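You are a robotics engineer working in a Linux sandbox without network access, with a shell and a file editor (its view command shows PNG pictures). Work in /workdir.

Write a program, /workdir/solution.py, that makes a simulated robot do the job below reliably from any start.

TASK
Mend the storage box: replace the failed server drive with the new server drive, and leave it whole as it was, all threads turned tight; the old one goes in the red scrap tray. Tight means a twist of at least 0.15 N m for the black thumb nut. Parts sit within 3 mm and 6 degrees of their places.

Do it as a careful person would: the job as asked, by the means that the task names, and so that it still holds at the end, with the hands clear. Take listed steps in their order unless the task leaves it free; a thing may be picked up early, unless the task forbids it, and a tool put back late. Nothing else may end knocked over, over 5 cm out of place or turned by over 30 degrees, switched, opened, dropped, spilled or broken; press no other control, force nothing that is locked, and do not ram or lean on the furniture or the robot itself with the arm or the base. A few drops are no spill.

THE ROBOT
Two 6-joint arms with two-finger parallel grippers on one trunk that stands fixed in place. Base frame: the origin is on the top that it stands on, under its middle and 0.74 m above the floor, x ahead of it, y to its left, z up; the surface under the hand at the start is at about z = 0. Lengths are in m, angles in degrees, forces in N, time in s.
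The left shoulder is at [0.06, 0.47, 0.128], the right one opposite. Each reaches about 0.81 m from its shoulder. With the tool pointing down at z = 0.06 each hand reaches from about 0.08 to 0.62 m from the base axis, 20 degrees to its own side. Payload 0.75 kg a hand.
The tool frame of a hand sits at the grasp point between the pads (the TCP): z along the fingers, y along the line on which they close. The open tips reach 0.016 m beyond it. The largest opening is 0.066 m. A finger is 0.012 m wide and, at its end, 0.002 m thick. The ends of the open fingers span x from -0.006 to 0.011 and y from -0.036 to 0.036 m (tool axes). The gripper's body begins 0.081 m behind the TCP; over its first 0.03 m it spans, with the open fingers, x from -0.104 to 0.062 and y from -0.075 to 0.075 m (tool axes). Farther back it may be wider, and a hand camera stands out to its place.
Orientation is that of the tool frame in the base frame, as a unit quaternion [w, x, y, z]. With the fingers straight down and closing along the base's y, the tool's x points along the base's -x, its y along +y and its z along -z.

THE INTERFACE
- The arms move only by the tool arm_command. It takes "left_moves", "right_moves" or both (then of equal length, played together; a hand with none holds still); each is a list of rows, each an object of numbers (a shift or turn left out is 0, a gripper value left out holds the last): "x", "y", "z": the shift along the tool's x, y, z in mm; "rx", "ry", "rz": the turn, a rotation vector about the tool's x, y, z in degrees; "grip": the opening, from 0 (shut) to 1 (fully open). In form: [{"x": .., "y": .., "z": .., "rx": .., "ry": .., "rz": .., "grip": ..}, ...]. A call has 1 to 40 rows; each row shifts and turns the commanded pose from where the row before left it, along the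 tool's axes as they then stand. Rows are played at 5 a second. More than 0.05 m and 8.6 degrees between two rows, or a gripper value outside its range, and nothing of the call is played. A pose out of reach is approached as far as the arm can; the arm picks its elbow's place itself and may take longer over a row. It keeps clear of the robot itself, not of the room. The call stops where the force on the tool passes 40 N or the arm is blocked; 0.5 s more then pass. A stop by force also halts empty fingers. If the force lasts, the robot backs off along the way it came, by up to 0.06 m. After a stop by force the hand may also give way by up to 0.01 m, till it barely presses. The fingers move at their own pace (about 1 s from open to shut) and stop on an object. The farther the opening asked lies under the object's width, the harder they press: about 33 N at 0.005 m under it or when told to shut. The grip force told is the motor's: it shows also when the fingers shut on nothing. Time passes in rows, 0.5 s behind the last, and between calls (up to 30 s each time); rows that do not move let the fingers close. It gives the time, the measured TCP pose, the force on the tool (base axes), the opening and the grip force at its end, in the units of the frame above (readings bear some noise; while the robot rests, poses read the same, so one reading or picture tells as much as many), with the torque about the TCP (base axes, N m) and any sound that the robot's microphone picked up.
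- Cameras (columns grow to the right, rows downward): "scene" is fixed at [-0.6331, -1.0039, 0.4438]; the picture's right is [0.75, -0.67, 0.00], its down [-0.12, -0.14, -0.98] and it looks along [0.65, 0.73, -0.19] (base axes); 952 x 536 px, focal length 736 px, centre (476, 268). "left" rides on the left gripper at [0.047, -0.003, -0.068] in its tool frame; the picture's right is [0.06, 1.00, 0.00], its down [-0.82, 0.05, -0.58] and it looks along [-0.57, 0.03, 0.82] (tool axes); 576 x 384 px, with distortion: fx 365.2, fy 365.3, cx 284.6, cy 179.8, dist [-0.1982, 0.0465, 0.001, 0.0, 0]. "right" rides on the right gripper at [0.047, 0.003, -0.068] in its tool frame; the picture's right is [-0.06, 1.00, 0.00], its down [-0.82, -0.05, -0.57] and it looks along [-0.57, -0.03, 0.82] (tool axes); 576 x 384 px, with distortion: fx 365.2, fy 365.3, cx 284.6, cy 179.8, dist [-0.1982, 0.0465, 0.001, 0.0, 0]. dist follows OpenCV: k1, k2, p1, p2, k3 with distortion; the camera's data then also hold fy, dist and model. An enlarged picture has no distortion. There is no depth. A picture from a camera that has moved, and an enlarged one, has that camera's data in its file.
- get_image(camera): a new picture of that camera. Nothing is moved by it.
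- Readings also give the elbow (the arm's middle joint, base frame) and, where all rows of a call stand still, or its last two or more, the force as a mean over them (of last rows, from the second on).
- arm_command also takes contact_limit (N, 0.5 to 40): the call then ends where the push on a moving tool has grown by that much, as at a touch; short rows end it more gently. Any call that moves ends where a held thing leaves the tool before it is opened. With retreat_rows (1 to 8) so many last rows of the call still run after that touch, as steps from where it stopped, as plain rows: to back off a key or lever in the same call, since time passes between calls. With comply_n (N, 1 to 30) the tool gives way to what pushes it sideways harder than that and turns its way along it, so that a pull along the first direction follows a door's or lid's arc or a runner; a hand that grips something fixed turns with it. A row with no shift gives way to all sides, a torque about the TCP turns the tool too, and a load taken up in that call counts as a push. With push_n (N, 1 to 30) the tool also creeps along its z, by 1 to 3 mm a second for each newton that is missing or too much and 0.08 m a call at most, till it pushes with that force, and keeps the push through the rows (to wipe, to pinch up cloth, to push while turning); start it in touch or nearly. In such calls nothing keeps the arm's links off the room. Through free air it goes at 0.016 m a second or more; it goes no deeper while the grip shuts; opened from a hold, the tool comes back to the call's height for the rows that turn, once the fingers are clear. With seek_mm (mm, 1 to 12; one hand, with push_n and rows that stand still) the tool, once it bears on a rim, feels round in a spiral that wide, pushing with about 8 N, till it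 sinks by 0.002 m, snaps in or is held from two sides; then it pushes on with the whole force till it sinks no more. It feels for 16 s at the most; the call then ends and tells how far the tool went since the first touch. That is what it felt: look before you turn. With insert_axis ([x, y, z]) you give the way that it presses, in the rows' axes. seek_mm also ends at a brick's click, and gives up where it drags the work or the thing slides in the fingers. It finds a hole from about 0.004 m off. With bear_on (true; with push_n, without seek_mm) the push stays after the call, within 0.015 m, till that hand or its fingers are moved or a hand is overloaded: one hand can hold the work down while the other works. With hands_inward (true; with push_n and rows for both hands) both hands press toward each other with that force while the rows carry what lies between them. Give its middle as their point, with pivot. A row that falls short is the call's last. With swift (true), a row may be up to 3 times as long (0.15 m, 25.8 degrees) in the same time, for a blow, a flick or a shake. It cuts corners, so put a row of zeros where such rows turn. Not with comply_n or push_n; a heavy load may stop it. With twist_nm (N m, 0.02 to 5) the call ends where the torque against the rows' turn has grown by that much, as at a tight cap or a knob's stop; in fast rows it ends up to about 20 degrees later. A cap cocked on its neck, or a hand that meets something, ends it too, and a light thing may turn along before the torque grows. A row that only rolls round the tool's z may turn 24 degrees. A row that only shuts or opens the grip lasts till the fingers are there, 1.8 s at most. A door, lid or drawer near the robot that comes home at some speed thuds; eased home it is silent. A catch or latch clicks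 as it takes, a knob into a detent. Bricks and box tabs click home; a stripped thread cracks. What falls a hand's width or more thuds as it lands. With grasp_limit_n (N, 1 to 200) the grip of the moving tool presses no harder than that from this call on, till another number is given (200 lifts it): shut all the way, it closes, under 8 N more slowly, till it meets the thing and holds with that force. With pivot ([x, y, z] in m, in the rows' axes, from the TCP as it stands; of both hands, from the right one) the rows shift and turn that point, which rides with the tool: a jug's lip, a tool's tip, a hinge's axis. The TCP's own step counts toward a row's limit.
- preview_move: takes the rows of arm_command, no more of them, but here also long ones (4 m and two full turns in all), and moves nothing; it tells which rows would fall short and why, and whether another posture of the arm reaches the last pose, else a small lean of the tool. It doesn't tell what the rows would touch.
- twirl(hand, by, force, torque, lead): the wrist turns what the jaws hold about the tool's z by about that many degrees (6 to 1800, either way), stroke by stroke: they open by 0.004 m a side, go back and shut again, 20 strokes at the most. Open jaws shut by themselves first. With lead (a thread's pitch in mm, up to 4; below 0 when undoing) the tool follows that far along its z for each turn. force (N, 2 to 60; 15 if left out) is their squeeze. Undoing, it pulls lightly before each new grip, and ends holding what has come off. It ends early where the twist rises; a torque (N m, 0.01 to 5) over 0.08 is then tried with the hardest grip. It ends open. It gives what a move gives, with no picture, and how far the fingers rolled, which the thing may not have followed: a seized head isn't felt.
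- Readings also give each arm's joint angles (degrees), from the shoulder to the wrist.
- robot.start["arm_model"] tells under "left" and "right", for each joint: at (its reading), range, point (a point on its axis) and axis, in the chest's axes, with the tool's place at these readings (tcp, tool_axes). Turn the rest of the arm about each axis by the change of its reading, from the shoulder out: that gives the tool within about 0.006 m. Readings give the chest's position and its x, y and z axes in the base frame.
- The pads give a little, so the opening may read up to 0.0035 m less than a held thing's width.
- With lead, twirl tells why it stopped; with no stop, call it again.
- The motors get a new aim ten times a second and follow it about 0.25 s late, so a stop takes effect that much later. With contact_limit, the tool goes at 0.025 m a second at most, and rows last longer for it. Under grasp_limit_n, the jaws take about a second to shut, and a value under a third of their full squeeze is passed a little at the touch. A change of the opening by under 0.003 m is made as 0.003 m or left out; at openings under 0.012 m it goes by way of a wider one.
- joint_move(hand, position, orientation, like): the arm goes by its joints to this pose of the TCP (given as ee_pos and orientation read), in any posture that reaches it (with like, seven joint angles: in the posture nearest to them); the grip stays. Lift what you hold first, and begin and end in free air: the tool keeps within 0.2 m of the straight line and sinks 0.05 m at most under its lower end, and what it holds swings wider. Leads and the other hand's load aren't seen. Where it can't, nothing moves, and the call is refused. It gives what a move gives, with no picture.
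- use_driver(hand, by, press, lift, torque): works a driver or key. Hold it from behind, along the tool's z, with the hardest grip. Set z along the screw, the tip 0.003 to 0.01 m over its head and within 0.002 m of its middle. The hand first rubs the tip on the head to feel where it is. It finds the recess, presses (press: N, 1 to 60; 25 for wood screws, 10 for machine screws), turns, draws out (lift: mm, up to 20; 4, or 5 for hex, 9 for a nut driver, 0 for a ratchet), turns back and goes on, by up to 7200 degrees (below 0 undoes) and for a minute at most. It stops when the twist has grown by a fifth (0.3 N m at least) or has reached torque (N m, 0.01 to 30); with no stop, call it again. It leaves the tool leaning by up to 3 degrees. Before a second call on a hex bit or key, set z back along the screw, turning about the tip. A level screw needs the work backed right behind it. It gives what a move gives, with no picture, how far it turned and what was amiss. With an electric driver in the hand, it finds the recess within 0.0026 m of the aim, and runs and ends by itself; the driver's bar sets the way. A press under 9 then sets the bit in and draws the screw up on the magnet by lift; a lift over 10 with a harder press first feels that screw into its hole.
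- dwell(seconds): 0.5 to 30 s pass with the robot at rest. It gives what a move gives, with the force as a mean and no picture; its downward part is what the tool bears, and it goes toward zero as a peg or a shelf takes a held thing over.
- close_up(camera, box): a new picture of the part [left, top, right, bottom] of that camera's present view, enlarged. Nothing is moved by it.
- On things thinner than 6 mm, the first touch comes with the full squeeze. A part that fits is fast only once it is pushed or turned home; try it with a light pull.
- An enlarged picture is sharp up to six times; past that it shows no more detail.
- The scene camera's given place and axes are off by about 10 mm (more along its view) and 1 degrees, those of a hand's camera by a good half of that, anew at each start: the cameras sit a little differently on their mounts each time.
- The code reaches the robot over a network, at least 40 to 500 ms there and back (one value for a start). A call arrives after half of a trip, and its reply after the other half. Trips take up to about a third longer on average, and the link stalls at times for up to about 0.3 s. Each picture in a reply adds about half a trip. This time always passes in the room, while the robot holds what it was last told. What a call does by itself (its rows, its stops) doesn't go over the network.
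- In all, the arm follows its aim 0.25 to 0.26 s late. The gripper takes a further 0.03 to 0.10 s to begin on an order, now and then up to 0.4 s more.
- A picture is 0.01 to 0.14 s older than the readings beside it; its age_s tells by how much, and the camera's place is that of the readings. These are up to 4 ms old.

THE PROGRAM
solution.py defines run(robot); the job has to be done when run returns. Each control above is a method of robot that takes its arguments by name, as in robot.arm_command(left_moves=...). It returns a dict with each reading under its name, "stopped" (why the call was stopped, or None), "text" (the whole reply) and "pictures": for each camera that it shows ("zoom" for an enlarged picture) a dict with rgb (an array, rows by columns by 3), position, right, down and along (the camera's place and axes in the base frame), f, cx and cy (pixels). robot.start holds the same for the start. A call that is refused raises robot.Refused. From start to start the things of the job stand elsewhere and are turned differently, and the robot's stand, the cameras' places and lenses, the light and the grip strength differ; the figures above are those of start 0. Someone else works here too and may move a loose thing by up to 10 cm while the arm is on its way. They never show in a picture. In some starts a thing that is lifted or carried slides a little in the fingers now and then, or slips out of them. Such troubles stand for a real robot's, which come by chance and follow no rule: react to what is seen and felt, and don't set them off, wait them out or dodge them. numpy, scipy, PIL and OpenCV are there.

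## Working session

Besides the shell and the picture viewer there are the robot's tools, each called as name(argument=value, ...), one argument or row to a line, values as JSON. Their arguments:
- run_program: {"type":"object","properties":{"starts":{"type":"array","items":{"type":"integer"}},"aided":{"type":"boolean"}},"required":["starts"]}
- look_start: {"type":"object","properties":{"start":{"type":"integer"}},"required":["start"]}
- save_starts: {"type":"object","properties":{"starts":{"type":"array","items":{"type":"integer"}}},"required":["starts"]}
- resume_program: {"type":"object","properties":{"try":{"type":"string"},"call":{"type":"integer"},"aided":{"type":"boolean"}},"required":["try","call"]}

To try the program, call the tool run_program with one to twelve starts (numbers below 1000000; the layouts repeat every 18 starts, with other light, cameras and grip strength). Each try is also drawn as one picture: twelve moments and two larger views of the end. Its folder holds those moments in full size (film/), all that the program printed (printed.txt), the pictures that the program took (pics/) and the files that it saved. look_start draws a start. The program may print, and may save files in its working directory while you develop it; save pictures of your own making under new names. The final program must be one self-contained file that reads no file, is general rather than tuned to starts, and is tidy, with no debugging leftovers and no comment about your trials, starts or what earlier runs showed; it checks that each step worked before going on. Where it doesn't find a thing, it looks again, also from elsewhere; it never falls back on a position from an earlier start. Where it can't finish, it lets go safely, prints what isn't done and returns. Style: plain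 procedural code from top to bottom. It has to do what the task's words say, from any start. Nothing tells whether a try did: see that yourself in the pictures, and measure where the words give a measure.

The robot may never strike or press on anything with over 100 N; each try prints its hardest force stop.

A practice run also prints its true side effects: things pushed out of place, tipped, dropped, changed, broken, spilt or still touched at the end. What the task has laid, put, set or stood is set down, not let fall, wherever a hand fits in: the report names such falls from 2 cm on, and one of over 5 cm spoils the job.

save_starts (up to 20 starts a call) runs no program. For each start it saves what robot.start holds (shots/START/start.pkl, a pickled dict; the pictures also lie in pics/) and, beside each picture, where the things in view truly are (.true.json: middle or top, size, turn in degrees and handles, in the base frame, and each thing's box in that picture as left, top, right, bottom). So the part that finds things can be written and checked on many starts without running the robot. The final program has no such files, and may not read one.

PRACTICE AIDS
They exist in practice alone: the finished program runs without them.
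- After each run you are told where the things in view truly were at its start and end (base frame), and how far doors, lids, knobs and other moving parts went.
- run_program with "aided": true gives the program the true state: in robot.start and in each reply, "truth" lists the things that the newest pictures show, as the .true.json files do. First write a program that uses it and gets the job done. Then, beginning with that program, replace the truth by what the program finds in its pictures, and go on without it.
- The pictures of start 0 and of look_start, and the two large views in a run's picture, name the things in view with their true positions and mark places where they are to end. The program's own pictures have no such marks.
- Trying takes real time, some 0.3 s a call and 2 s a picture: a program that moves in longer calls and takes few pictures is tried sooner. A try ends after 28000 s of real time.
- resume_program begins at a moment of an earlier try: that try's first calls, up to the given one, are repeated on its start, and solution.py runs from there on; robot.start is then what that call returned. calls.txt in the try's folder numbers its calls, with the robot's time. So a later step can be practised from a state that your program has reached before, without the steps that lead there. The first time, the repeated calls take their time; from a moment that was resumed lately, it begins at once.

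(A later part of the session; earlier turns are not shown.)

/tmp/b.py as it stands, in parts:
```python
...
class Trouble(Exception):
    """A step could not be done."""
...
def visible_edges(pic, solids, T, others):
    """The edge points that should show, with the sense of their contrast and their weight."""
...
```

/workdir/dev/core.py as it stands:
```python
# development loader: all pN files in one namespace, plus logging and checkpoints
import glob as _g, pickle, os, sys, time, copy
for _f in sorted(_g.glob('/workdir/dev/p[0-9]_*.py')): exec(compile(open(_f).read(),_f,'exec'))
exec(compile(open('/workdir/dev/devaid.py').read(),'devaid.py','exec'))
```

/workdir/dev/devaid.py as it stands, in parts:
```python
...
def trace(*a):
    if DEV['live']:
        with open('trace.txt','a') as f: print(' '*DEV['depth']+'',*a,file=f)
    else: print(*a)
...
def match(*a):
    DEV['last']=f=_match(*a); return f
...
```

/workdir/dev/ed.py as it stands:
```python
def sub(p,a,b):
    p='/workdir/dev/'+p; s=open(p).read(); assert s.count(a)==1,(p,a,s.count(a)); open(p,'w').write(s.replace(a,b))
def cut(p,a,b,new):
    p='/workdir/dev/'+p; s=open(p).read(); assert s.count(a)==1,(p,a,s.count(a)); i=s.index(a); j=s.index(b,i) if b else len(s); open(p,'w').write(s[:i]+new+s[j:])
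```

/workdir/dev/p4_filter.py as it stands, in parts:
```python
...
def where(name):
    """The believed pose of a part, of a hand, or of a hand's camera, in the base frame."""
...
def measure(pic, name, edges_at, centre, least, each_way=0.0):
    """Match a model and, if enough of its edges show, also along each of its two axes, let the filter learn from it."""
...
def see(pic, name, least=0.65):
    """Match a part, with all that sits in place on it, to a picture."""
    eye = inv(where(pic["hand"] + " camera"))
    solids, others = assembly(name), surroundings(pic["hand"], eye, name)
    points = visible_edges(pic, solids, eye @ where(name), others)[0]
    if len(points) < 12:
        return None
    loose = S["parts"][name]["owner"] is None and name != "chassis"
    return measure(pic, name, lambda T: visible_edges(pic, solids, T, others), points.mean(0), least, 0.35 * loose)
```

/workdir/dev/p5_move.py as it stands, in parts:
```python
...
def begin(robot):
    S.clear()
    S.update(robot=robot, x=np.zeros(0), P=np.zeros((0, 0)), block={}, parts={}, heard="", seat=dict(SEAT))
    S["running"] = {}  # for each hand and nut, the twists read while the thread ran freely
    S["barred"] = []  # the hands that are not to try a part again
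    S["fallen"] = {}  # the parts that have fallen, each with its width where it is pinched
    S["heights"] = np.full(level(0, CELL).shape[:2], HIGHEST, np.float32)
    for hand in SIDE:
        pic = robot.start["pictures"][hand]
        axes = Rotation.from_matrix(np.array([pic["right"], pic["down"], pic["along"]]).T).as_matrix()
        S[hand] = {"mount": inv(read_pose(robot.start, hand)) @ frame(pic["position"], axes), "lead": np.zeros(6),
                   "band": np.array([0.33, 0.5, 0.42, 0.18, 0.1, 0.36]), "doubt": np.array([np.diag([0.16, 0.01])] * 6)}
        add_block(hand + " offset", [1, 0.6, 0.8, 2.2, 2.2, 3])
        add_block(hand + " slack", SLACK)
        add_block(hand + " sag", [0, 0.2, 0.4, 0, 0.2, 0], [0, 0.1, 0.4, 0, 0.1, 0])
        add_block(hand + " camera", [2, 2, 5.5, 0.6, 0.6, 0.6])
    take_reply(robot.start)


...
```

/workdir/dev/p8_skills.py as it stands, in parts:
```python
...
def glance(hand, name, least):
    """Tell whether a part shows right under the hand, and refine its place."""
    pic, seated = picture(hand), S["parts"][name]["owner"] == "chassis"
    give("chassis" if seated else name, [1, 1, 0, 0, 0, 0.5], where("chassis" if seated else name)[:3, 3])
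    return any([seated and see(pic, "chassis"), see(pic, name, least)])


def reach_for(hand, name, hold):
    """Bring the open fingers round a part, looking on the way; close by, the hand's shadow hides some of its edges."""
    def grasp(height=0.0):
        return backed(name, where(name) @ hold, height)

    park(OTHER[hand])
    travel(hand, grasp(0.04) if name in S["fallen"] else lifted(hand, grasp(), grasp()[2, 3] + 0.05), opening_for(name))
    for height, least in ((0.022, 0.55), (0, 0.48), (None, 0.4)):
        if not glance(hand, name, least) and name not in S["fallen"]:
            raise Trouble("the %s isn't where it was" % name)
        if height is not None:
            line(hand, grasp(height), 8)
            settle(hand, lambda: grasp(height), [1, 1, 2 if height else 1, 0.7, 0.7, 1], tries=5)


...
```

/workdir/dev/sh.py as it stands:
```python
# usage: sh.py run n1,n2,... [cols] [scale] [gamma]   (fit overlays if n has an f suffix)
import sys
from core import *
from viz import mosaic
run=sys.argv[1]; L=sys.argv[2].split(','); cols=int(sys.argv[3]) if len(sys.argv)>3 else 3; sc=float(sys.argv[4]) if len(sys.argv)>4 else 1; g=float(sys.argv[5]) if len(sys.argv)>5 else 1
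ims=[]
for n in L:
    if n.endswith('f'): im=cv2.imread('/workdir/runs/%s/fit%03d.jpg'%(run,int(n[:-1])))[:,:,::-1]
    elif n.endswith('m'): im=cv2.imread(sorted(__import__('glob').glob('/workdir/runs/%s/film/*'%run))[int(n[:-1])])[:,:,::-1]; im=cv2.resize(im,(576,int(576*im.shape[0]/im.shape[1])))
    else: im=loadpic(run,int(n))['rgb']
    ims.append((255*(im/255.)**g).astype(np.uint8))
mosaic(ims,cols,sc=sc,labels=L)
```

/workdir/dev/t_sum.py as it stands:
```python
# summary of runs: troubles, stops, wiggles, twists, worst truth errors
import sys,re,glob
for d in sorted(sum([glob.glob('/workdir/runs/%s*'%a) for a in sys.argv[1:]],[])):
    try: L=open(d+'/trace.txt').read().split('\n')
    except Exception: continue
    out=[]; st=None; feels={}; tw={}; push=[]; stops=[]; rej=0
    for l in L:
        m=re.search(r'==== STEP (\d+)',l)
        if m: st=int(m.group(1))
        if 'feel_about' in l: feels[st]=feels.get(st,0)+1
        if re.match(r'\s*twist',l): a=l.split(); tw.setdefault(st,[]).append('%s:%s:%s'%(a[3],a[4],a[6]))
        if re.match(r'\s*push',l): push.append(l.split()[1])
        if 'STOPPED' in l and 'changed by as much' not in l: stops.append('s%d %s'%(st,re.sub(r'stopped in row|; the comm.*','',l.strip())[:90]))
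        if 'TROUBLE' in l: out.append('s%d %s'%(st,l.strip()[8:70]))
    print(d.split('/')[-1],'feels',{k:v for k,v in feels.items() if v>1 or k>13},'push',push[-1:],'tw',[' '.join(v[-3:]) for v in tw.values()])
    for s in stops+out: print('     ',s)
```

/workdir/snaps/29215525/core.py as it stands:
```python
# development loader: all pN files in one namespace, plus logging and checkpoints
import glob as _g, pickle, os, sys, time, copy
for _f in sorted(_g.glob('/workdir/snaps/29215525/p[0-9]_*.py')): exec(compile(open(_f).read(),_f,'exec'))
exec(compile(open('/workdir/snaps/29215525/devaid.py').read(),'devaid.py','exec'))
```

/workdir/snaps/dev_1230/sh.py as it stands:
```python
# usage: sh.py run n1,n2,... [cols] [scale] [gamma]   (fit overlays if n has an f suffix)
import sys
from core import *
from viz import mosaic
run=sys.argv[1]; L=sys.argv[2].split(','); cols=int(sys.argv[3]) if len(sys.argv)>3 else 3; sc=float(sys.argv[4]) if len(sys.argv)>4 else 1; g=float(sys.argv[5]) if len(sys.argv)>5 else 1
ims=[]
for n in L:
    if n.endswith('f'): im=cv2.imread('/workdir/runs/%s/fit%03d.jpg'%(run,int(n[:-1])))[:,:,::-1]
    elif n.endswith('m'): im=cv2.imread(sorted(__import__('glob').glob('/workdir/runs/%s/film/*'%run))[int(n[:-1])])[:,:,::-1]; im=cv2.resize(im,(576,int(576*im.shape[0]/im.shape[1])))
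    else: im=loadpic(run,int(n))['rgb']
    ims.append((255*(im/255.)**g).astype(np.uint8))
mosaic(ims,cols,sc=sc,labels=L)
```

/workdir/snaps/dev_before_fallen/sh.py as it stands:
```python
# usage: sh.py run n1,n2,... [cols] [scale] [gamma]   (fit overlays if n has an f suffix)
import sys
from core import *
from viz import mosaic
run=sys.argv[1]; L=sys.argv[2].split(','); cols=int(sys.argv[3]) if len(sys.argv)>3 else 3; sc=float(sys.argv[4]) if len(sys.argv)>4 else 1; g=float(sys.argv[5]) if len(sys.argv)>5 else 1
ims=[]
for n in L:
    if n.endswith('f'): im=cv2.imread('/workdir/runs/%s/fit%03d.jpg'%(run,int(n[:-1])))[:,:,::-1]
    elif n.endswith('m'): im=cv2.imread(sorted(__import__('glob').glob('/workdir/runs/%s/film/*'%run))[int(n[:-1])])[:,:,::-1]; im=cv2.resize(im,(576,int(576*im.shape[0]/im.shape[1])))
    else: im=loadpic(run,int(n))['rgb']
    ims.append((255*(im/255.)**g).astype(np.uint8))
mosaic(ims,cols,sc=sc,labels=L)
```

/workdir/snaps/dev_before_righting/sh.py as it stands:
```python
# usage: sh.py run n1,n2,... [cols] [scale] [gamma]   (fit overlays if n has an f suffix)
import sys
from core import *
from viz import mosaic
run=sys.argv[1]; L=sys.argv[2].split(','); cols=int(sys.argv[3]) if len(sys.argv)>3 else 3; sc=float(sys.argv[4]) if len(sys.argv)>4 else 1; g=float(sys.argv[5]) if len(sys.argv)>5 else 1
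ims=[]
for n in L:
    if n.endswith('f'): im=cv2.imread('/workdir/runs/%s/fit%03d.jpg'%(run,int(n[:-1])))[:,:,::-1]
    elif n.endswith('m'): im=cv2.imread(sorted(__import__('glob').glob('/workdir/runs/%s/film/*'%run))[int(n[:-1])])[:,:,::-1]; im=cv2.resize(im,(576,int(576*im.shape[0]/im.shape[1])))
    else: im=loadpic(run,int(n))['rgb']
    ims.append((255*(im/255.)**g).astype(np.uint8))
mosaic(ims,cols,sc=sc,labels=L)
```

run_program(
  starts=[149,150,151,152,153,154,155,156,157,158,159,160],
  aided=true,
)

```text
start 149: the program ran to its end; ended at 1611 s after 823 calls; force stops 0; side effects: none; picture: runs/070_start149/film.png
truly, at the start (base frame, m): storage box chassis middle [0.161, -0.027, 0.079], turned -82.0 degrees; storage box hood middle [0.161, -0.027, 0.125], turned -82.0 degrees; new server drive middle [0.258, -0.195, 0.054], turned -90.0 degrees; black thumb nut middle [0.148, 0.062, 0.158], turned -82.0 degrees; black thumb nut middle [0.174, -0.116, 0.158], turned -82.0 degrees; scrap tray top [0.36, 0.135, 0.004], turned -180.0 degrees; leaflet middle [0.494, -0.255, 0.133], turned -76.0 degrees; red scrap tray middle [0.36, 0.135, 0.018], turned -180.0 degrees
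truly, at the end (base frame, m): storage box chassis middle [0.162, -0.027, 0.079], turned -81.0 degrees; storage box hood middle [0.161, -0.028, 0.125], turned -81.0 degrees; black thumb nut middle [0.148, 0.062, 0.158], turned 83.0 degrees; black thumb nut middle [0.176, -0.116, 0.158], turned -109.0 degrees; failed server drive middle [0.38, 0.098, 0.054], turned 135.0 degrees; scrap tray top [0.36, 0.135, 0.004], turned -180.0 degrees; leaflet middle [0.494, -0.255, 0.133], turned -76.0 degrees
step 14 #555 Trouble: the left nut isn't where it was
The box is mended.

start 150: the program ran to its end; ended at 1695 s after 804 calls; force stops 0; side effects: none; picture: runs/070_start150/film.png
truly, at the start (base frame, m): storage box chassis middle [0.146, -0.011, 0.079], turned -74.0 degrees; storage box hood middle [0.146, -0.011, 0.125], turned -74.0 degrees; new server drive middle [0.108, -0.245, 0.054], turned -90.0 degrees; black thumb nut middle [0.121, 0.075, 0.158], turned -74.0 degrees; black thumb nut middle [0.171, -0.098, 0.158], turned -74.0 degrees; red scrap tray middle [0.143, 0.245, 0.018], turned -90.0 degrees; leaflet middle [0.396, -0.327, 0.133], turned -98.0 degrees
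truly, at the end (base frame, m): storage box chassis middle [0.146, -0.012, 0.079], turned -74.0 degrees; storage box hood middle [0.146, -0.013, 0.125], turned -74.0 degrees; black thumb nut middle [0.121, 0.074, 0.158], turned -76.0 degrees; black thumb nut middle [0.172, -0.099, 0.158], turned 123.0 degrees; failed server drive middle [0.14, 0.249, 0.054], turned -90.0 degrees; scrap tray top [0.144, 0.244, 0.004], turned -90.0 degrees; leaflet middle [0.396, -0.327, 0.133], turned -98.0 degrees; red scrap tray middle [0.144, 0.244, 0.018], turned -90.0 degrees
step 15 #679 Trouble: the right nut isn't where it was
The box is mended.

start 151: the program ran to its end; ended at 1664 s after 752 calls; force stops 0; side effects: none; picture: runs/070_start151/film.png
truly, at the start (base frame, m): storage box chassis middle [0.182, 0.002, 0.079], turned -46.0 degrees; storage box hood middle [0.182, 0.002, 0.125], turned -46.0 degrees; new server drive middle [0.258, -0.145, 0.054], turned -90.0 degrees; black thumb nut middle [0.119, 0.067, 0.158], turned -46.0 degrees; black thumb nut middle [0.244, -0.062, 0.158], turned -46.0 degrees; scrap tray top [0.334, 0.23, 0.004], turned -98.0 degrees; red scrap tray middle [0.334, 0.23, 0.018], turned -98.0 degrees; leaflet middle [0.519, -0.181, 0.133], turned -71.0 degrees
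truly, at the end (base frame, m): storage box chassis middle [0.181, 0.001, 0.079], turned -46.0 degrees; storage box hood middle [0.181, 0.001, 0.125], turned -46.0 degrees; black thumb nut middle [0.119, 0.066, 0.158], turned -13.0 degrees; black thumb nut middle [0.243, -0.064, 0.159], turned -123.0 degrees; failed server drive middle [0.333, 0.231, 0.054], turned -97.0 degrees; scrap tray top [0.334, 0.23, 0.004], turned -98.0 degrees; red scrap tray middle [0.334, 0.23, 0.018], turned -98.0 degrees; leaflet middle [0.519, -0.181, 0.133], turned -71.0 degrees
The box is mended.

start 152: the program ran to its end; ended at 1660 s after 817 calls; force stops 0; side effects: none; picture: runs/070_start152/film.png
truly, at the start (base frame, m): storage box chassis middle [0.248, -0.067, 0.079], turned -63.0 degrees; storage box hood middle [0.248, -0.067, 0.125], turned -63.0 degrees; new server drive middle [0.258, -0.245, 0.054], turned -90.0 degrees; black thumb nut middle [0.207, 0.013, 0.158], turned -63.0 degrees; black thumb nut middle [0.289, -0.147, 0.158], turned -63.0 degrees; scrap tray top [0.293, 0.245, 0.004], turned -90.0 degrees; red scrap tray middle [0.293, 0.245, 0.018], turned -90.0 degrees; leaflet middle [0.612, -0.269, 0.133], turned -81.0 degrees
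truly, at the end (base frame, m): storage box chassis middle [0.245, -0.067, 0.079], turned -64.0 degrees; storage box hood middle [0.244, -0.067, 0.125], turned -65.0 degrees; black thumb nut middle [0.206, 0.015, 0.158], turned -82.0 degrees; black thumb nut middle [0.284, -0.148, 0.159], turned -114.0 degrees; failed server drive middle [0.296, 0.245, 0.054], turned -90.0 degrees; scrap tray top [0.293, 0.245, 0.004], turned -90.0 degrees; red scrap tray middle [0.293, 0.245, 0.018], turned -90.0 degrees
The box is mended.

start 153: the program ran to its end; ended at 1544 s after 761 calls; force stops 0; side effects: none; picture: runs/070_start153/film.png
truly, at the start (base frame, m): storage box chassis middle [0.216, -0.059, 0.079], turned -107.0 degrees; storage box hood middle [0.216, -0.059, 0.125], turned -107.0 degrees; new server drive middle [0.158, -0.295, 0.054], turned -90.0 degrees; black thumb nut middle [0.243, 0.027, 0.158], turned -107.0 degrees; black thumb nut middle [0.19, -0.145, 0.158], turned -107.0 degrees; scrap tray top [0.193, 0.195, 0.004], turned -90.0 degrees; leaflet middle [0.606, -0.254, 0.133], turned -89.0 degrees; red scrap tray middle [0.193, 0.195, 0.018], turned -90.0 degrees
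truly, at the end (base frame, m): storage box chassis middle [0.216, -0.059, 0.079], turned -107.0 degrees; storage box hood middle [0.215, -0.058, 0.125], turned -107.0 degrees; black thumb nut middle [0.242, 0.028, 0.158], turned -69.0 degrees; black thumb nut middle [0.19, -0.145, 0.159], turned -155.0 degrees; failed server drive middle [0.156, 0.173, 0.054], turned 0.0 degrees; scrap tray top [0.193, 0.195, 0.004], turned -90.0 degrees; red scrap tray middle [0.193, 0.195, 0.018], turned -90.0 degrees
The box is mended.

start 154: the program ran to its end; ended at 1491 s after 757 calls; force stops 0; side effects: none; picture: runs/070_start154/film.png
truly, at the start (base frame, m): storage box chassis middle [0.186, -0.027, 0.079], turned -88.0 degrees; storage box hood middle [0.186, -0.027, 0.125], turned -88.0 degrees; new server drive middle [0.108, -0.295, 0.054], turned -90.0 degrees; black thumb nut middle [0.182, 0.063, 0.158], turned -88.0 degrees; black thumb nut middle [0.19, -0.117, 0.158], turned -88.0 degrees; scrap tray top [0.143, 0.195, 0.004], turned -90.0 degrees; red scrap tray middle [0.143, 0.195, 0.018], turned -90.0 degrees; leaflet middle [0.316, -0.486, 0.133], turned -84.0 degrees
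truly, at the end (base frame, m): storage box chassis middle [0.186, -0.027, 0.079], turned -88.0 degrees; storage box hood middle [0.185, -0.027, 0.125], turned -88.0 degrees; black thumb nut middle [0.182, 0.063, 0.158], turned -48.0 degrees; failed server drive middle [0.143, 0.195, 0.054], turned -90.0 degrees; scrap tray top [0.144, 0.194, 0.004], turned -90.0 degrees; leaflet middle [0.316, -0.486, 0.133], turned -84.0 degrees; red scrap tray middle [0.144, 0.194, 0.018], turned -90.0 degrees
The box is mended.

start 155: the program ran to its end; ended at 1485 s after 756 calls; force stops 0; side effects: none; picture: runs/070_start155/film.png
truly, at the start (base frame, m): storage box chassis middle [0.153, -0.178, 0.079], turned -48.0 degrees; storage box hood middle [0.153, -0.178, 0.125], turned -48.0 degrees; new server drive middle [0.158, -0.345, 0.054], turned -90.0 degrees; black thumb nut middle [0.092, -0.112, 0.158], turned -48.0 degrees; black thumb nut middle [0.213, -0.245, 0.158], turned -48.0 degrees; leaflet middle [0.544, -0.352, 0.133], turned -104.0 degrees
truly, at the end (base frame, m): storage box chassis middle [0.151, -0.179, 0.079], turned -48.0 degrees; storage box hood middle [0.151, -0.18, 0.125], turned -48.0 degrees; black thumb nut middle [0.091, -0.113, 0.158], turned -12.0 degrees; black thumb nut middle [0.212, -0.246, 0.159], turned -129.0 degrees; failed server drive middle [0.157, 0.124, 0.054], turned 0.0 degrees; leaflet middle [0.544, -0.352, 0.133], turned -104.0 degrees; red scrap tray middle [0.193, 0.145, 0.018], turned -90.0 degrees
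The box is mended.

start 156: the program ran to its end; ended at 1158 s after 559 calls; force stops 0; side effects: none; picture: runs/070_start156/film.png
truly, at the start (base frame, m): storage box chassis middle [0.183, -0.048, 0.079], turned -67.0 degrees; storage box hood middle [0.183, -0.048, 0.125], turned -67.0 degrees; new server drive middle [0.258, -0.245, 0.054], turned -90.0 degrees; black thumb nut middle [0.148, 0.035, 0.158], turned -67.0 degrees; black thumb nut middle [0.218, -0.131, 0.158], turned -67.0 degrees; scrap tray top [0.293, 0.245, 0.004], turned -90.0 degrees; red scrap tray middle [0.293, 0.245, 0.018], turned -90.0 degrees; leaflet middle [0.509, -0.315, 0.133], turned -98.0 degrees
truly, at the end (base frame, m): storage box chassis middle [0.183, -0.048, 0.079], turned -67.0 degrees; orange clamp bar middle [0.183, -0.047, 0.123], turned -67.0 degrees; fan bridge middle [0.519, 0.091, 0.009], turned 59.0 degrees; storage box hood middle [0.375, 0.458, 0.056], turned 0.0 degrees; server drive middle [0.162, 0.002, 0.066], turned -67.0 degrees; server drive middle [0.176, -0.031, 0.066], turned -67.0 degrees; new server drive middle [0.19, -0.065, 0.066], turned -67.0 degrees; server drive middle [0.204, -0.098, 0.066], turned -67.0 degrees; black thumb nut middle [0.512, 0.334, 0.008], turned 99.0 degrees; black thumb nut middle [0.303, -0.682, 0.008], turned -66.0 degrees; failed server drive middle [0.294, 0.246, 0.054], turned -90.0 degrees; scrap tray top [0.293, 0.245, 0.004], turned -90.0 degrees; leaflet middle [0.509, -0.315, 0.133], turned -98.0 degrees; red scrap tray middle [0.293, 0.245, 0.018], turned -90.0 degrees
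step 12 #479 Trouble: the bridge isn't where it was
step 12 #494 Trouble: the bridge isn't where it was
step 12 #506 Trouble: the bridge isn't where it was
step 12 #524 Trouble: the bridge isn't where it was
step 12 #539 Trouble: the bridge isn't where it was
step 12 #556 Trouble: the bridge isn't where it was
Not done: putting on the fan bridge, putting on the hood, tightening the left nut, tightening the right nut, drawing back the hands

start 157: the program ran to its end; ended at 1409 s after 775 calls; force stops 0; side effects: none; picture: runs/070_start157/film.png
truly, at the start (base frame, m): storage box chassis middle [0.279, -0.038, 0.079], turned -116.0 degrees; storage box hood middle [0.279, -0.038, 0.125], turned -116.0 degrees; new server drive middle [0.208, -0.195, 0.054], turned -90.0 degrees; black thumb nut middle [0.318, 0.043, 0.158], turned -116.0 degrees; black thumb nut middle [0.24, -0.119, 0.158], turned -116.0 degrees; scrap tray top [0.265, 0.187, 0.004], turned 82.0 degrees; red scrap tray middle [0.265, 0.187, 0.018], turned 82.0 degrees; leaflet middle [0.589, -0.172, 0.133], turned -86.0 degrees
truly, at the end (base frame, m): storage box chassis middle [0.278, -0.036, 0.079], turned -115.0 degrees; storage box hood middle [0.277, -0.036, 0.125], turned -115.0 degrees; black thumb nut middle [0.316, 0.046, 0.158], turned -80.0 degrees; black thumb nut middle [0.24, -0.118, 0.159], turned 165.0 degrees; failed server drive middle [0.264, 0.184, 0.054], turned -99.0 degrees; scrap tray top [0.265, 0.187, 0.004], turned 82.0 degrees; red scrap tray middle [0.265, 0.187, 0.018], turned 82.0 degrees
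The box is mended.

start 158: the program ran to its end; ended at 1489 s after 767 calls; force stops 0; side effects: none; picture: runs/070_start158/film.png
truly, at the start (base frame, m): storage box chassis middle [0.278, -0.048, 0.079], turned -98.0 degrees; storage box hood middle [0.278, -0.048, 0.125], turned -98.0 degrees; new server drive middle [0.158, -0.195, 0.054], turned -90.0 degrees; black thumb nut middle [0.291, 0.041, 0.158], turned -98.0 degrees; black thumb nut middle [0.266, -0.137, 0.158], turned -98.0 degrees; scrap tray top [0.237, 0.192, 0.004], turned 2.0 degrees; red scrap tray middle [0.237, 0.192, 0.018], turned 2.0 degrees; leaflet middle [0.548, -0.227, 0.133], turned -106.0 degrees
truly, at the end (base frame, m): storage box chassis middle [0.277, -0.047, 0.079], turned -97.0 degrees; storage box hood middle [0.276, -0.048, 0.125], turned -98.0 degrees; black thumb nut middle [0.288, 0.042, 0.158], turned -49.0 degrees; black thumb nut middle [0.265, -0.137, 0.158], turned 159.0 degrees; failed server drive middle [0.22, 0.157, 0.054], turned 2.0 degrees; scrap tray top [0.237, 0.193, 0.004], turned 2.0 degrees; red scrap tray middle [0.237, 0.193, 0.018], turned 2.0 degrees; leaflet middle [0.548, -0.227, 0.133], turned -106.0 degrees
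The box is mended.

start 159: the program ran to its end; ended at 1412 s after 769 calls; force stops 0; side effects: none; picture: runs/070_start159/film.png
truly, at the start (base frame, m): storage box chassis middle [0.224, -0.052, 0.079], turned -116.0 degrees; storage box hood middle [0.224, -0.052, 0.125], turned -116.0 degrees; new server drive middle [0.258, -0.245, 0.054], turned -90.0 degrees; black thumb nut middle [0.263, 0.029, 0.158], turned -116.0 degrees; black thumb nut middle [0.185, -0.133, 0.158], turned -116.0 degrees; scrap tray top [0.293, 0.245, 0.004], turned -90.0 degrees; red scrap tray middle [0.293, 0.245, 0.018], turned -90.0 degrees; leaflet middle [0.538, -0.4, 0.133], turned -104.0 degrees
truly, at the end (base frame, m): storage box chassis middle [0.225, -0.053, 0.079], turned -115.0 degrees; storage box hood middle [0.223, -0.053, 0.125], turned -115.0 degrees; black thumb nut middle [0.262, 0.029, 0.158], turned -59.0 degrees; black thumb nut middle [0.187, -0.134, 0.158], turned 105.0 degrees; failed server drive middle [0.293, 0.243, 0.054], turned -90.0 degrees; scrap tray top [0.294, 0.244, 0.004], turned -90.0 degrees; leaflet middle [0.538, -0.4, 0.133], turned -104.0 degrees; red scrap tray middle [0.294, 0.244, 0.018], turned -90.0 degrees
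The box is mended.

start 160: the program ran to its end; ended at 1499 s after 765 calls; force stops 0; side effects: none; picture: runs/070_start160/film.png
truly, at the start (base frame, m): storage box chassis middle [0.276, -0.109, 0.079], turned -123.0 degrees; storage box hood middle [0.276, -0.109, 0.125], turned -123.0 degrees; new server drive middle [0.208, -0.345, 0.054], turned -90.0 degrees; black thumb nut middle [0.325, -0.033, 0.158], turned -123.0 degrees; black thumb nut middle [0.227, -0.185, 0.158], turned -123.0 degrees; scrap tray top [0.243, 0.145, 0.004], turned -90.0 degrees; leaflet middle [0.589, -0.359, 0.133], turned -84.0 degrees
truly, at the end (base frame, m): storage box chassis middle [0.276, -0.11, 0.079], turned -123.0 degrees; storage box hood middle [0.276, -0.109, 0.125], turned -124.0 degrees; black thumb nut middle [0.326, -0.035, 0.158], turned -97.0 degrees; black thumb nut middle [0.227, -0.185, 0.158], turned 132.0 degrees; failed server drive middle [0.207, 0.122, 0.054], turned 0.0 degrees; scrap tray top [0.243, 0.145, 0.004], turned -90.0 degrees; leaflet middle [0.589, -0.359, 0.133], turned -84.0 degrees; red scrap tray middle [0.243, 0.145, 0.018], turned -90.0 degrees
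The box is mended.
```

```bash
cd /workdir; cd runs/070_start156; n=$(grep -n "==== STEP 12" trace.txt | head -1 | cut -d: -f1); tail -n +$n trace.txt | cut -c1-170 | head -75
```

```text
 ==== STEP 12 putting on the fan bridge #473 t971
 > fetch bridge . #473
  = choose_grasp bridge (491 162 0 y60 t0) -> left (-2 0 19 y180 t10) (186 -47 130 y-66 t0)  #473
  > locate bridge left #473
   = travel right (260 -460 320 y-177 t0) -> None [-1.4 -2.9 -1.5] F[-1.2 -0.3  1.7] w66.0 #474
   = travel left (452 222 159 y120 t5) -> None [ 0.9  0.7 -2.2] F[ 3.  -1.2  0.6] w66.0 #475
   pic 129 l bridge 0.95 n199 e0.90 [ 0.3  1.  -0.3 -0.   0.1 -0.1] 
  = choose_grasp bridge (490 163 0 y60 t0) -> left (-2 0 19 y180 t10) (186 -47 130 y-66 t0)  #476
  > pick left bridge (-2 0 19 y180 t10) #476
   > reach_for left bridge (-2 0 19 y180 t10) #476
     = line left (489 162 69 y-120 t10) -> None [ 0.1 -3.7 -1.3] F[ 2.4 -1.2  0.7] w66.0 #478
    = travel left (489 162 69 y-120 t10) -> None [ 0.1 -3.7 -1.3] F[ 2.4 -1.2  0.7] w66.0 #478
    pic 130 l bridge 0.18 n31 e0.09 [ 0.3 -5.9  0.6 -0.2 -0.1 -0.7] REJECTED
 TROUBLE the bridge isn't where it was ['put_on', 'g', 'fetch', 'g', 'pick', 'g', 'reach_for']
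 TRUTH trouble chassis[ 3  1 -1] hood[-2  3  0] bridge[-29  72   0] at [0.519, 0.091, 0.009] bar[3 0 0] tray[-1  1 -1] old drive[-2  1 -1] new drive[3 1 0] left nut[-2  5
 > free_hands #480
   = line left (489 158 146 y-120 t9) -> None [-0.2 -1.3  0.2] F[-0.8  0.7 -0.8] w66.0 #481
  = travel left (260 460 320 y177 t0) -> None [-3.4  2.2 -0.1] F[ 0.5  0.  -0.3] w66.0 #482
 ==== STEP 12 putting on the fan bridge #482 t999
 > fetch bridge . #482
  = choose_grasp bridge (490 163 0 y60 t0) -> left (-2 0 19 y180 t10) (186 -47 130 y-66 t0)  #482
  > locate bridge left #482
   = travel left (451 223 159 y120 t5) -> None [-0.   0.4 -4.8] F[-0.6 -0.3 -0.2] w66.0 #483
   pic 131 l bridge 0.10 n20 e0.04 [ 0.4 -0.6  0.1 -0.   0.   2.1] REJECTED
   = travel left (502 150 175 y-60 t15) -> None [ 0.3  0.8 -0.7] F[-1.3  1.9  0.4] w66.0 #485
   pic 132 l bridge 0.20 n38 e0.04 [-0.6 -8.9  0.  -0.1  0.  -1.3] REJECTED
   > identify bridge . 0 #486
    pic 131 l bridge 0.96 n180 e0.90 [ 0.3 -1.7 -0.4 -0.   0.1 -0.7] 
    pic 132 l bridge 0.96 n87 e0.95 [ 1.2 -0.  -0.  -0.  -0.   0.1] 
  = choose_grasp bridge (520 96 -0 y59 t0) -> None  #486
  = choose_grasp bridge (520 96 -0 y59 t0) -> left (5 -0 18 y-0 t30) (520 96 -0 y59 t0)  #486
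  > pick left bridge (5 -0 18 y-0 t30) #486
   > reach_for left bridge (5 -0 18 y-0 t30) #486
     = line left (522 100 68 y59 t30) -> None [-0.5  0.2 -8.8] F[ 8.6 -5.9 -0.8] w66.0 #489
    = travel left (522 100 68 y59 t30) -> None [-0.5  0.2 -8.8] F[ 8.6 -5.9 -0.8] w66.0 #489
    pic 133 l bridge 0.89 n126 e0.67 [ 0.8 -1.3 -0.  -0.   0.   0. ] 
    = line left (523 100 40 y59 t30) -> None [-0.5 -0.   0.7] F[-1.9  1.3 -1. ] w66.0 #491
    = settle left . -> 0.4705 [-0.5 -0.   0.7 -0.1 -0.1 -0.3] #491
    pic 134 l bridge 0.90 n167 e0.92 [ 0.5  0.4 -0.1  0.1  0.1 -0.1] 
    = line left (523 101 18 y59 t30) -> None [-0.9 -0.3 -0.2] F[-1.2  0.6 -1.1] w66.0 #493
    = settle left . -> 0.9493 [-0.9 -0.3 -0.2  0.   0.1  0.2] #493
    pic 135 l bridge 0.79 n158 e0.32 [ 0.3 -0.3 -0.2  0.   0.   0.1] REJECTED
 TROUBLE the bridge isn't where it was ['put_on', 'g', 'fetch', 'g', 'pick', 'g', 'reach_for']
 TRUTH trouble chassis[ 3  0 -1] hood[-2  3  0] bridge[2 5 0] bar[3 0 0] tray[-1  1 -1] old drive[-2  1 -1] new drive[3 1 0] left nut[-2  5 -1] right nut[5 3 0]
 > free_hands #495
   = line left (522 100 76 y60 t30) -> None [0.4 0.  4.7] F[-6.8  4.2 -0.2] w66.0 #496
  = travel left (260 460 320 y177 t0) -> None [-6.7  2.5 -1.5] F[-0.1  1.2  0.2] w66.0 #497
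 ==== STEP 12 putting on the fan bridge #497 t1039
 > fetch bridge . #497
  = choose_grasp bridge (521 96 -0 y59 t0) -> None  #497
  > locate bridge None #497
    = line left (482 156 159 y120 t5) -> None [-0.2 -0.9  0.1] F[ 4.2 -4.4  1.9] w66.0 #499
   = travel left (482 156 159 y120 t5) -> None [-0.2 -0.9  0.1] F[ 4.2 -4.4  1.9] w66.0 #499
   pic 136 l bridge 0.94 n197 e0.89 [-0.8  0.5 -0.  -0.1  0.1 -0. ] 
  = choose_grasp bridge (520 96 -0 y59 t0) -> None  #500
  = choose_grasp bridge (520 96 -0 y59 t0) -> left (5 -0 18 y-0 t30) (520 96 -0 y59 t0)  #500
  > pick left bridge (5 -0 18 y-0 t30) #500
   > reach_for left bridge (5 -0 18 y-0 t30) #500
    = travel left (523 100 68 y59 t30) -> None [-1.6 -1.8  7.5] F[-5.8  3.9 -1.7] w66.0 #501
    pic 137 l bridge 0.97 n124 e0.96 [ 0.8 -1.1 -0.4  0.   0.1  0.2] 
    = line left (524 101 40 y60 t30) -> None [ 0.1 -0.8 -1.1] F[-0.5  0.2 -0.8] w66.0 #503
    = settle left . -> 0.7804 [ 0.1 -0.8 -1.1 -0.   0.1  0.1] #503
    pic 138 l bridge 0.88 n166 e0.91 [-0.3 -0.   0.4 -0.   0.  -0. ] 
    = line left (524 100 18 y60 t30) -> None [-0.1  0.   0.6] F[-1.3  0.7 -0.6] w66.0 #505
    = settle left . -> 0.613 [-0.1  0.   0.6  0.  -0.  -0.3] #505
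    pic 139 l bridge 0.75 n147 e0.34 [ 0.7  0.2 -0.1  0.  -0.1 -0. ] REJECTED
 TROUBLE the bridge isn't where it was ['put_on', 'g', 'fetch', 'g', 'pick', 'g', 'reach_for']
 TRUTH trouble chassis[ 3  0 -1] hood[-2  3  0] bridge[2 5 0] bar[3 0 0] tray[-1  1 -1] old drive[-2  1 -1] new drive[3 1 0] left nut[-2  5 -1] right nut[5 3 0]
 > free_hands #507
   = line left (524 100 71 y59 t30) -> None [ 0.2  0.1 -2.2] F[ 2.8 -1.4 -0.4] w66.0 #508
  = travel left (260 460 320 y177 t0) -> None [-5.7  4.4  0.3] F[-0.6  0.9 -0.5] w66.0 #509
 ==== STEP 12 putting on the fan bridge #509 t1064
 > fetch bridge . #509
  = choose_grasp bridge (521 96 -0 y60 t0) -> None  #509
  > locate bridge None #509
```

```bash
cd /workdir/dev; cat > t_glance.py <<'E'
# the three glances of reach_for over all traces: lowest scores
import glob,re,collections,numpy as np
rows=collections.defaultdict(list)
for f in sorted(glob.glob('/workdir/runs/0[4-9]*/trace.txt')):
    run=f.split('/')[-2]
    if int(run[:3])<43: continue
    L=open(f).read().split('\n')
    for i,l in enumerate(L):
        m=re.match(r'( *)> reach_for (\w+) (.*?) \(',l)
        if not m: continue
        name=m.group(3); k=0; got=[]
        for l2 in L[i+1:i+40]:
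            if not l2.startswith(m.group(1)+' '): end=l2; break
            p=re.match(r' *pic (\d+) \w (.*?) ([\d.]+) n(\d+) e([\d.]+)',l2)
            if p: got.append((p.group(2),float(p.group(3)),float(p.group(5)),int(p.group(1)),'REJ' in l2))
        if any(g[0]=='chassis' for g in got): continue
        for k,g in enumerate(got[:3]): rows['nut' if 'nut' in name else name,k].append((g[1],g[2],g[4],run,g[3]))
for key in sorted(rows):
    r=rows[key]; ok=[x for x in r if not x[2]]; bad=[x for x in r if x[2]]
    print(key,len(r),'score',np.round(np.percentile([x[0] for x in ok],[0,2,50]),2),'each',np.round(np.percentile([x[1] for x in ok],[0,2,50]),2),'rej',' '.join('%.2f/%.2f%s'%(x[0],x[1],'' if key[1]==0 and x[0]<0.5 else '@'+x[3][:3]+'_'+x[3][9:]) for x in sorted(bad)[::-1][:7]))
E
python3 t_glance.py; python3 sh.py 070_start156 133f,134f,135f 3 0.8 0.7
```

```text
('bar', 0) 157 score [0.81 0.98 1.  ] each [0.35 0.95 1.  ] rej 0.97/0.33@063_136 0.97/0.33@063_134 0.97/0.33@063_134 0.97/0.33@063_134 0.97/0.33@063_134 0.97/0.29@063_136 0.97/0.29@063_136
('bar', 1) 149 score [0.91 1.   1.  ] each [0.67 1.   1.  ] rej 0.97/0.33@063_134 0.97/0.33@063_134 0.97/0.33@063_134 0.97/0.33@063_134 0.97/0.29@063_136 0.97/0.29@063_136 0.97/0.29@063_134
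('bar', 2) 148 score [0.99 1.   1.  ] each [1. 1. 1.] rej 0.96/0.29@063_136 0.96/0.29@063_134 0.96/0.29@063_134 0.96/0.29@063_134 0.95/0.29@063_134 0.56/0.17@063_136 0.50/0.15@063_136
('bridge', 0) 126 score [0.78 0.81 0.94] each [0.67 0.69 0.88] rej 0.41/0.28 0.18/0.09 0.14/0.05 0.05/0.05 0.02/0.05
('bridge', 1) 122 score [0.79 0.83 0.9 ] each [0.53 0.67 0.83] rej 0.18/0.14@068_134
('bridge', 2) 122 score [0.77 0.8  0.88] each [0.62 0.63 0.86] rej 0.79/0.32@070_156 0.77/0.27@070_156 0.77/0.27@070_156 0.75/0.34@070_156 0.74/0.26@070_156 0.14/0.08@068_134
('hood', 0) 97 score [0.68 0.87 1.  ] each [0.57 0.75 1.  ] rej 0.53/0.06@043_57 0.16/0.13 0.15/0.04 0.02/0.05
('hood', 1) 93 score [0.7  0.87 1.  ] each [0.65 0.79 1.  ] rej 
('hood', 2) 93 score [0.71 0.74 1.  ] each [0.53 0.56 1.  ] rej 
('new drive', 0) 93 score [0.88 0.89 0.97] each [0.62 0.63 0.87] rej 
('new drive', 1) 93 score [0.86 0.87 0.96] each [0.63 0.64 0.8 ] rej 
('new drive', 2) 93 score [0.88 0.89 0.94] each [0.65 0.65 0.79] rej 
('nut', 0) 246 score [0.58 0.75 0.96] each [0.62 0.7  0.94] rej 0.50/0.47@066_126 0.49/0.51 0.43/0.41 0.42/0.40 0.39/0.31 0.37/0.30 0.31/0.35
('nut', 1) 234 score [0.55 0.68 0.94] each [0.36 0.66 0.9 ] rej 0.00/0.05@069_145 0.00/0.05@052_85 0.00/0.05@052_83
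('nut', 2) 231 score [0.4  0.56 0.87] each [0.44 0.6  0.83] rej 0.44/0.30@061_124
('old drive', 0) 16 score [0.95 0.95 0.96] each [0.63 0.63 0.67] rej 
('old drive', 1) 16 score [0.94 0.94 0.97] each [0.78 0.79 0.85] rej 
('old drive', 2) 16 score [0.87 0.88 0.94] each [0.73 0.74 0.86] rej 
```

View /workdir/pics/a.png

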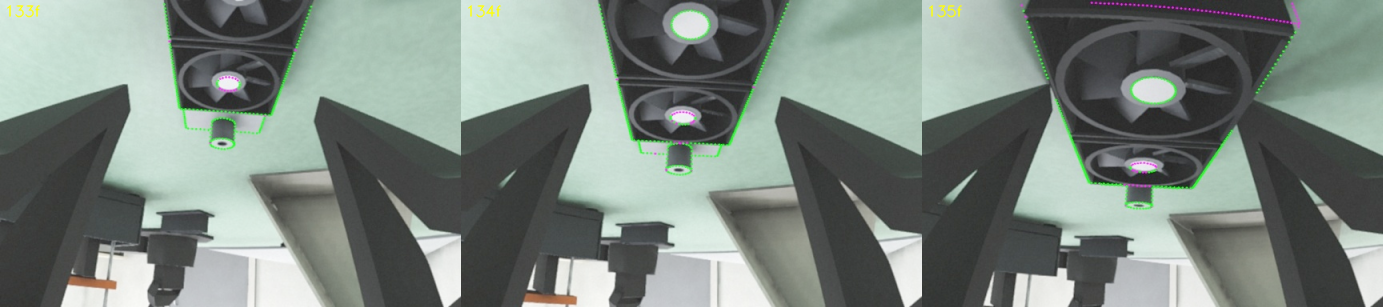

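```bash
cd /workdir/dev; python3 - <<'E'
from ed import sub
sub('p4_filter.py','''    loose = S["parts"][name]["owner"] is None and name != "chassis"
    return measure(pic, name, lambda T: visible_edges(pic, solids, T, others), points.mean(0), least, 0.35 * loose)''','''    each_way = min(0.35, least - 0.2) if S["parts"][name]["owner"] is None and name != "chassis" else 0
    return measure(pic, name, lambda T: visible_edges(pic, solids, T, others), points.mean(0), least, each_way)''')
sub('p8_skills.py','''    for height, least in ((0.022, 0.55), (0, 0.48), (None, 0.4)):
        if not glance(hand, name, least) and name not in S["fallen"]:
            raise Trouble("the %s isn't where it was" % name)
''','''    confirmed = name in S["missed"] and np.linalg.norm(gap(where(name), S["missed"].pop(name))[:3]) < 8
    for height, least in ((0.022, 0.55), (0, 0.48), (None, 0.4)):
        if not glance(hand, name, least) and not confirmed and name not in S["fallen"]:
            S["missed"][name] = where(name)
            raise Trouble("the %s isn't where it was" % name)
''')
sub('p5_move.py','''    S["barred"] = []''','''    S["missed"] = {}  # where a glance has missed a part; if a good look finds it there after all, that settles it
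    S["barred"] = []''')
E
grep -n "def reach_for" -A20 p8_skills.py | head -24; grep -n "TROUBLE" -A1 ../runs/070_start1{49,50}/trace.txt | cut -c1-300 | grep -o "nut\[[^]]*\] at[^]]*\]"; python3 t_sum.py 070 | cut -c1-200 | grep -v "^   "
```

```text
180:def reach_for(hand, name, hold):
181-    """Bring the open fingers round a part, looking on the way; close by, the hand's shadow hides some of its edges."""
182-    def grasp(height=0.0):
183-        return backed(name, where(name) @ hold, height)
184-
185-    park(OTHER[hand])
186-    travel(hand, grasp(0.04) if name in S["fallen"] else lifted(hand, grasp(), grasp()[2, 3] + 0.05), opening_for(name))
187-    confirmed = name in S["missed"] and np.linalg.norm(gap(where(name), S["missed"].pop(name))[:3]) < 8
188-    for height, least in ((0.022, 0.55), (0, 0.48), (None, 0.4)):
189-        if not glance(hand, name, least) and not confirmed and name not in S["fallen"]:
190-            S["missed"][name] = where(name)
191-            raise Trouble("the %s isn't where it was" % name)
192-        if height is not None:
193-            line(hand, grasp(height), 8)
194-            settle(hand, lambda: grasp(height), [1, 1, 2 if height else 1, 0.7, 0.7, 1], tries=5)
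195-
196-
197-def close_on(hand, name):
198-    set_grip(hand, 0)
199-    if not holding(hand, name):
200-        set_grip(hand, opening_for(name))
--
526:def reach_for_nut(name, turn):
527-    """Bring a hand round a nut that is on its rod; gives that hand."""
nut[-52  26   0] at [0.4, 0.334, 0.008]
nut[-59  65   0] at [0.349, -0.741, 0.008]
070_start149 feels {13: 2} push ['30'] tw ['7:230:0.24 7:240:0.27 7:250:0.25', '8:20:0.21 8:30:-0.01 9:10:0.41']
070_start150 feels {} push ['30'] tw ['6:250:0.29 6:260:0.32 6:270:0.30', '6:80:0.33 6:90:0.47 6:100:0.34']
070_start151 feels {} push ['24'] tw ['7:20:0.30 7:30:0.30 7:40:0.38', '6:30:0.25 6:40:0.23 6:50:0.25']
070_start152 feels {} push ['12'] tw ['7:40:0.15 7:50:0.27 8:10:0.27', '6:10:-0.06 6:20:0.24 6:30:0.28']
070_start153 feels {13: 2} push ['24'] tw ['6:260:0.28 6:270:0.32 6:280:0.27', '5:290:0.24 5:300:0.22 6:10:0.27']
070_start154 feels {11: 2} push ['30'] tw ['6:270:0.29 6:280:0.24 6:290:0.30', '6:10:0.17 6:20:0.04 7:10:0.22']
070_start155 feels {} push ['24'] tw ['6:270:0.27 6:280:0.16 6:290:0.39', '6:20:0.12 6:30:-0.01 7:10:0.27']
070_start156 feels {} push ['18'] tw []
070_start157 feels {11: 2, 12: 2} push ['18'] tw ['6:300:0.35 7:10:0.10 7:20:0.33', '6:10:0.08 6:20:0.23 6:30:0.24']
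070_start158 feels {} push ['18'] tw ['6:250:0.32 6:260:0.28 6:270:0.24', '7:10:0.20 7:20:0.27 7:30:0.26']
070_start159 feels {} push ['24'] tw ['6:250:0.31 6:260:0.29 6:270:0.29', '6:90:0.10 7:10:0.51 7:20:0.47']
070_start160 feels {} push ['12'] tw ['7:50:0.23 7:60:0.31 7:70:0.34', '6:40:0.27 6:50:0.30 6:60:0.42']
```

```bash
cd /workdir/runs; for r in 045 053 054 058 060 061 069 070; do for d in ${r}_start*; do grep -h "Trouble" $d/printed.txt | sed -e 's/.*Trouble: //' -e 's/left \|right //' | cut -c1-50 | sort | uniq -c | sed "s/^/$d /" ; done; done | grep -v " 1 the .* isn't where it was" | cut -c1-100
```

```text
045_start17       1 the nut has slipped out of the fingers
045_start57       7 the hood can't be found
045_start57       3 the hood is out of reach
045_start66       1 the nut has slipped out of the fingers
045_start66       6 the nut isn't where it was
045_start84       1 the nut has slipped out of the fingers
053_start57       1 the nut has slipped out of the fingers
053_start57       6 the nut is out of reach
053_start64      12 there is no free spot for the bridge
054_start57       1 the nut has slipped out of the fingers
054_start57       6 the nut is out of reach
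054_start91       1 the nut sits askew in the fingers
054_start96       1 the nut has slipped out of the fingers
058_start105       1 the nut sits askew in the fingers
058_start106       1 row 1 steps farther than a row can; nothing moved
058_start106       2 the bridge can't be found
058_start109       2 the nut sits askew in the fingers
060_start113       2 the failed drive can't be told from the others
060_start117       1 the bar isn't in its place
060_start120       1 the bar has slipped out of the fingers
061_start124       1 the nut has slipped out of the fingers
061_start126       3 the arm was stopped: stopped in row 5 (right hand)
061_start126       2 the arm was stopped: stopped in row 6 (right hand)
061_start126       1 the bridge has slipped out of the fingers
061_start127       1 the bar has slipped out of the fingers
069_start146       1 the nut has slipped out of the fingers
070_start156       6 the bridge isn't where it was
```

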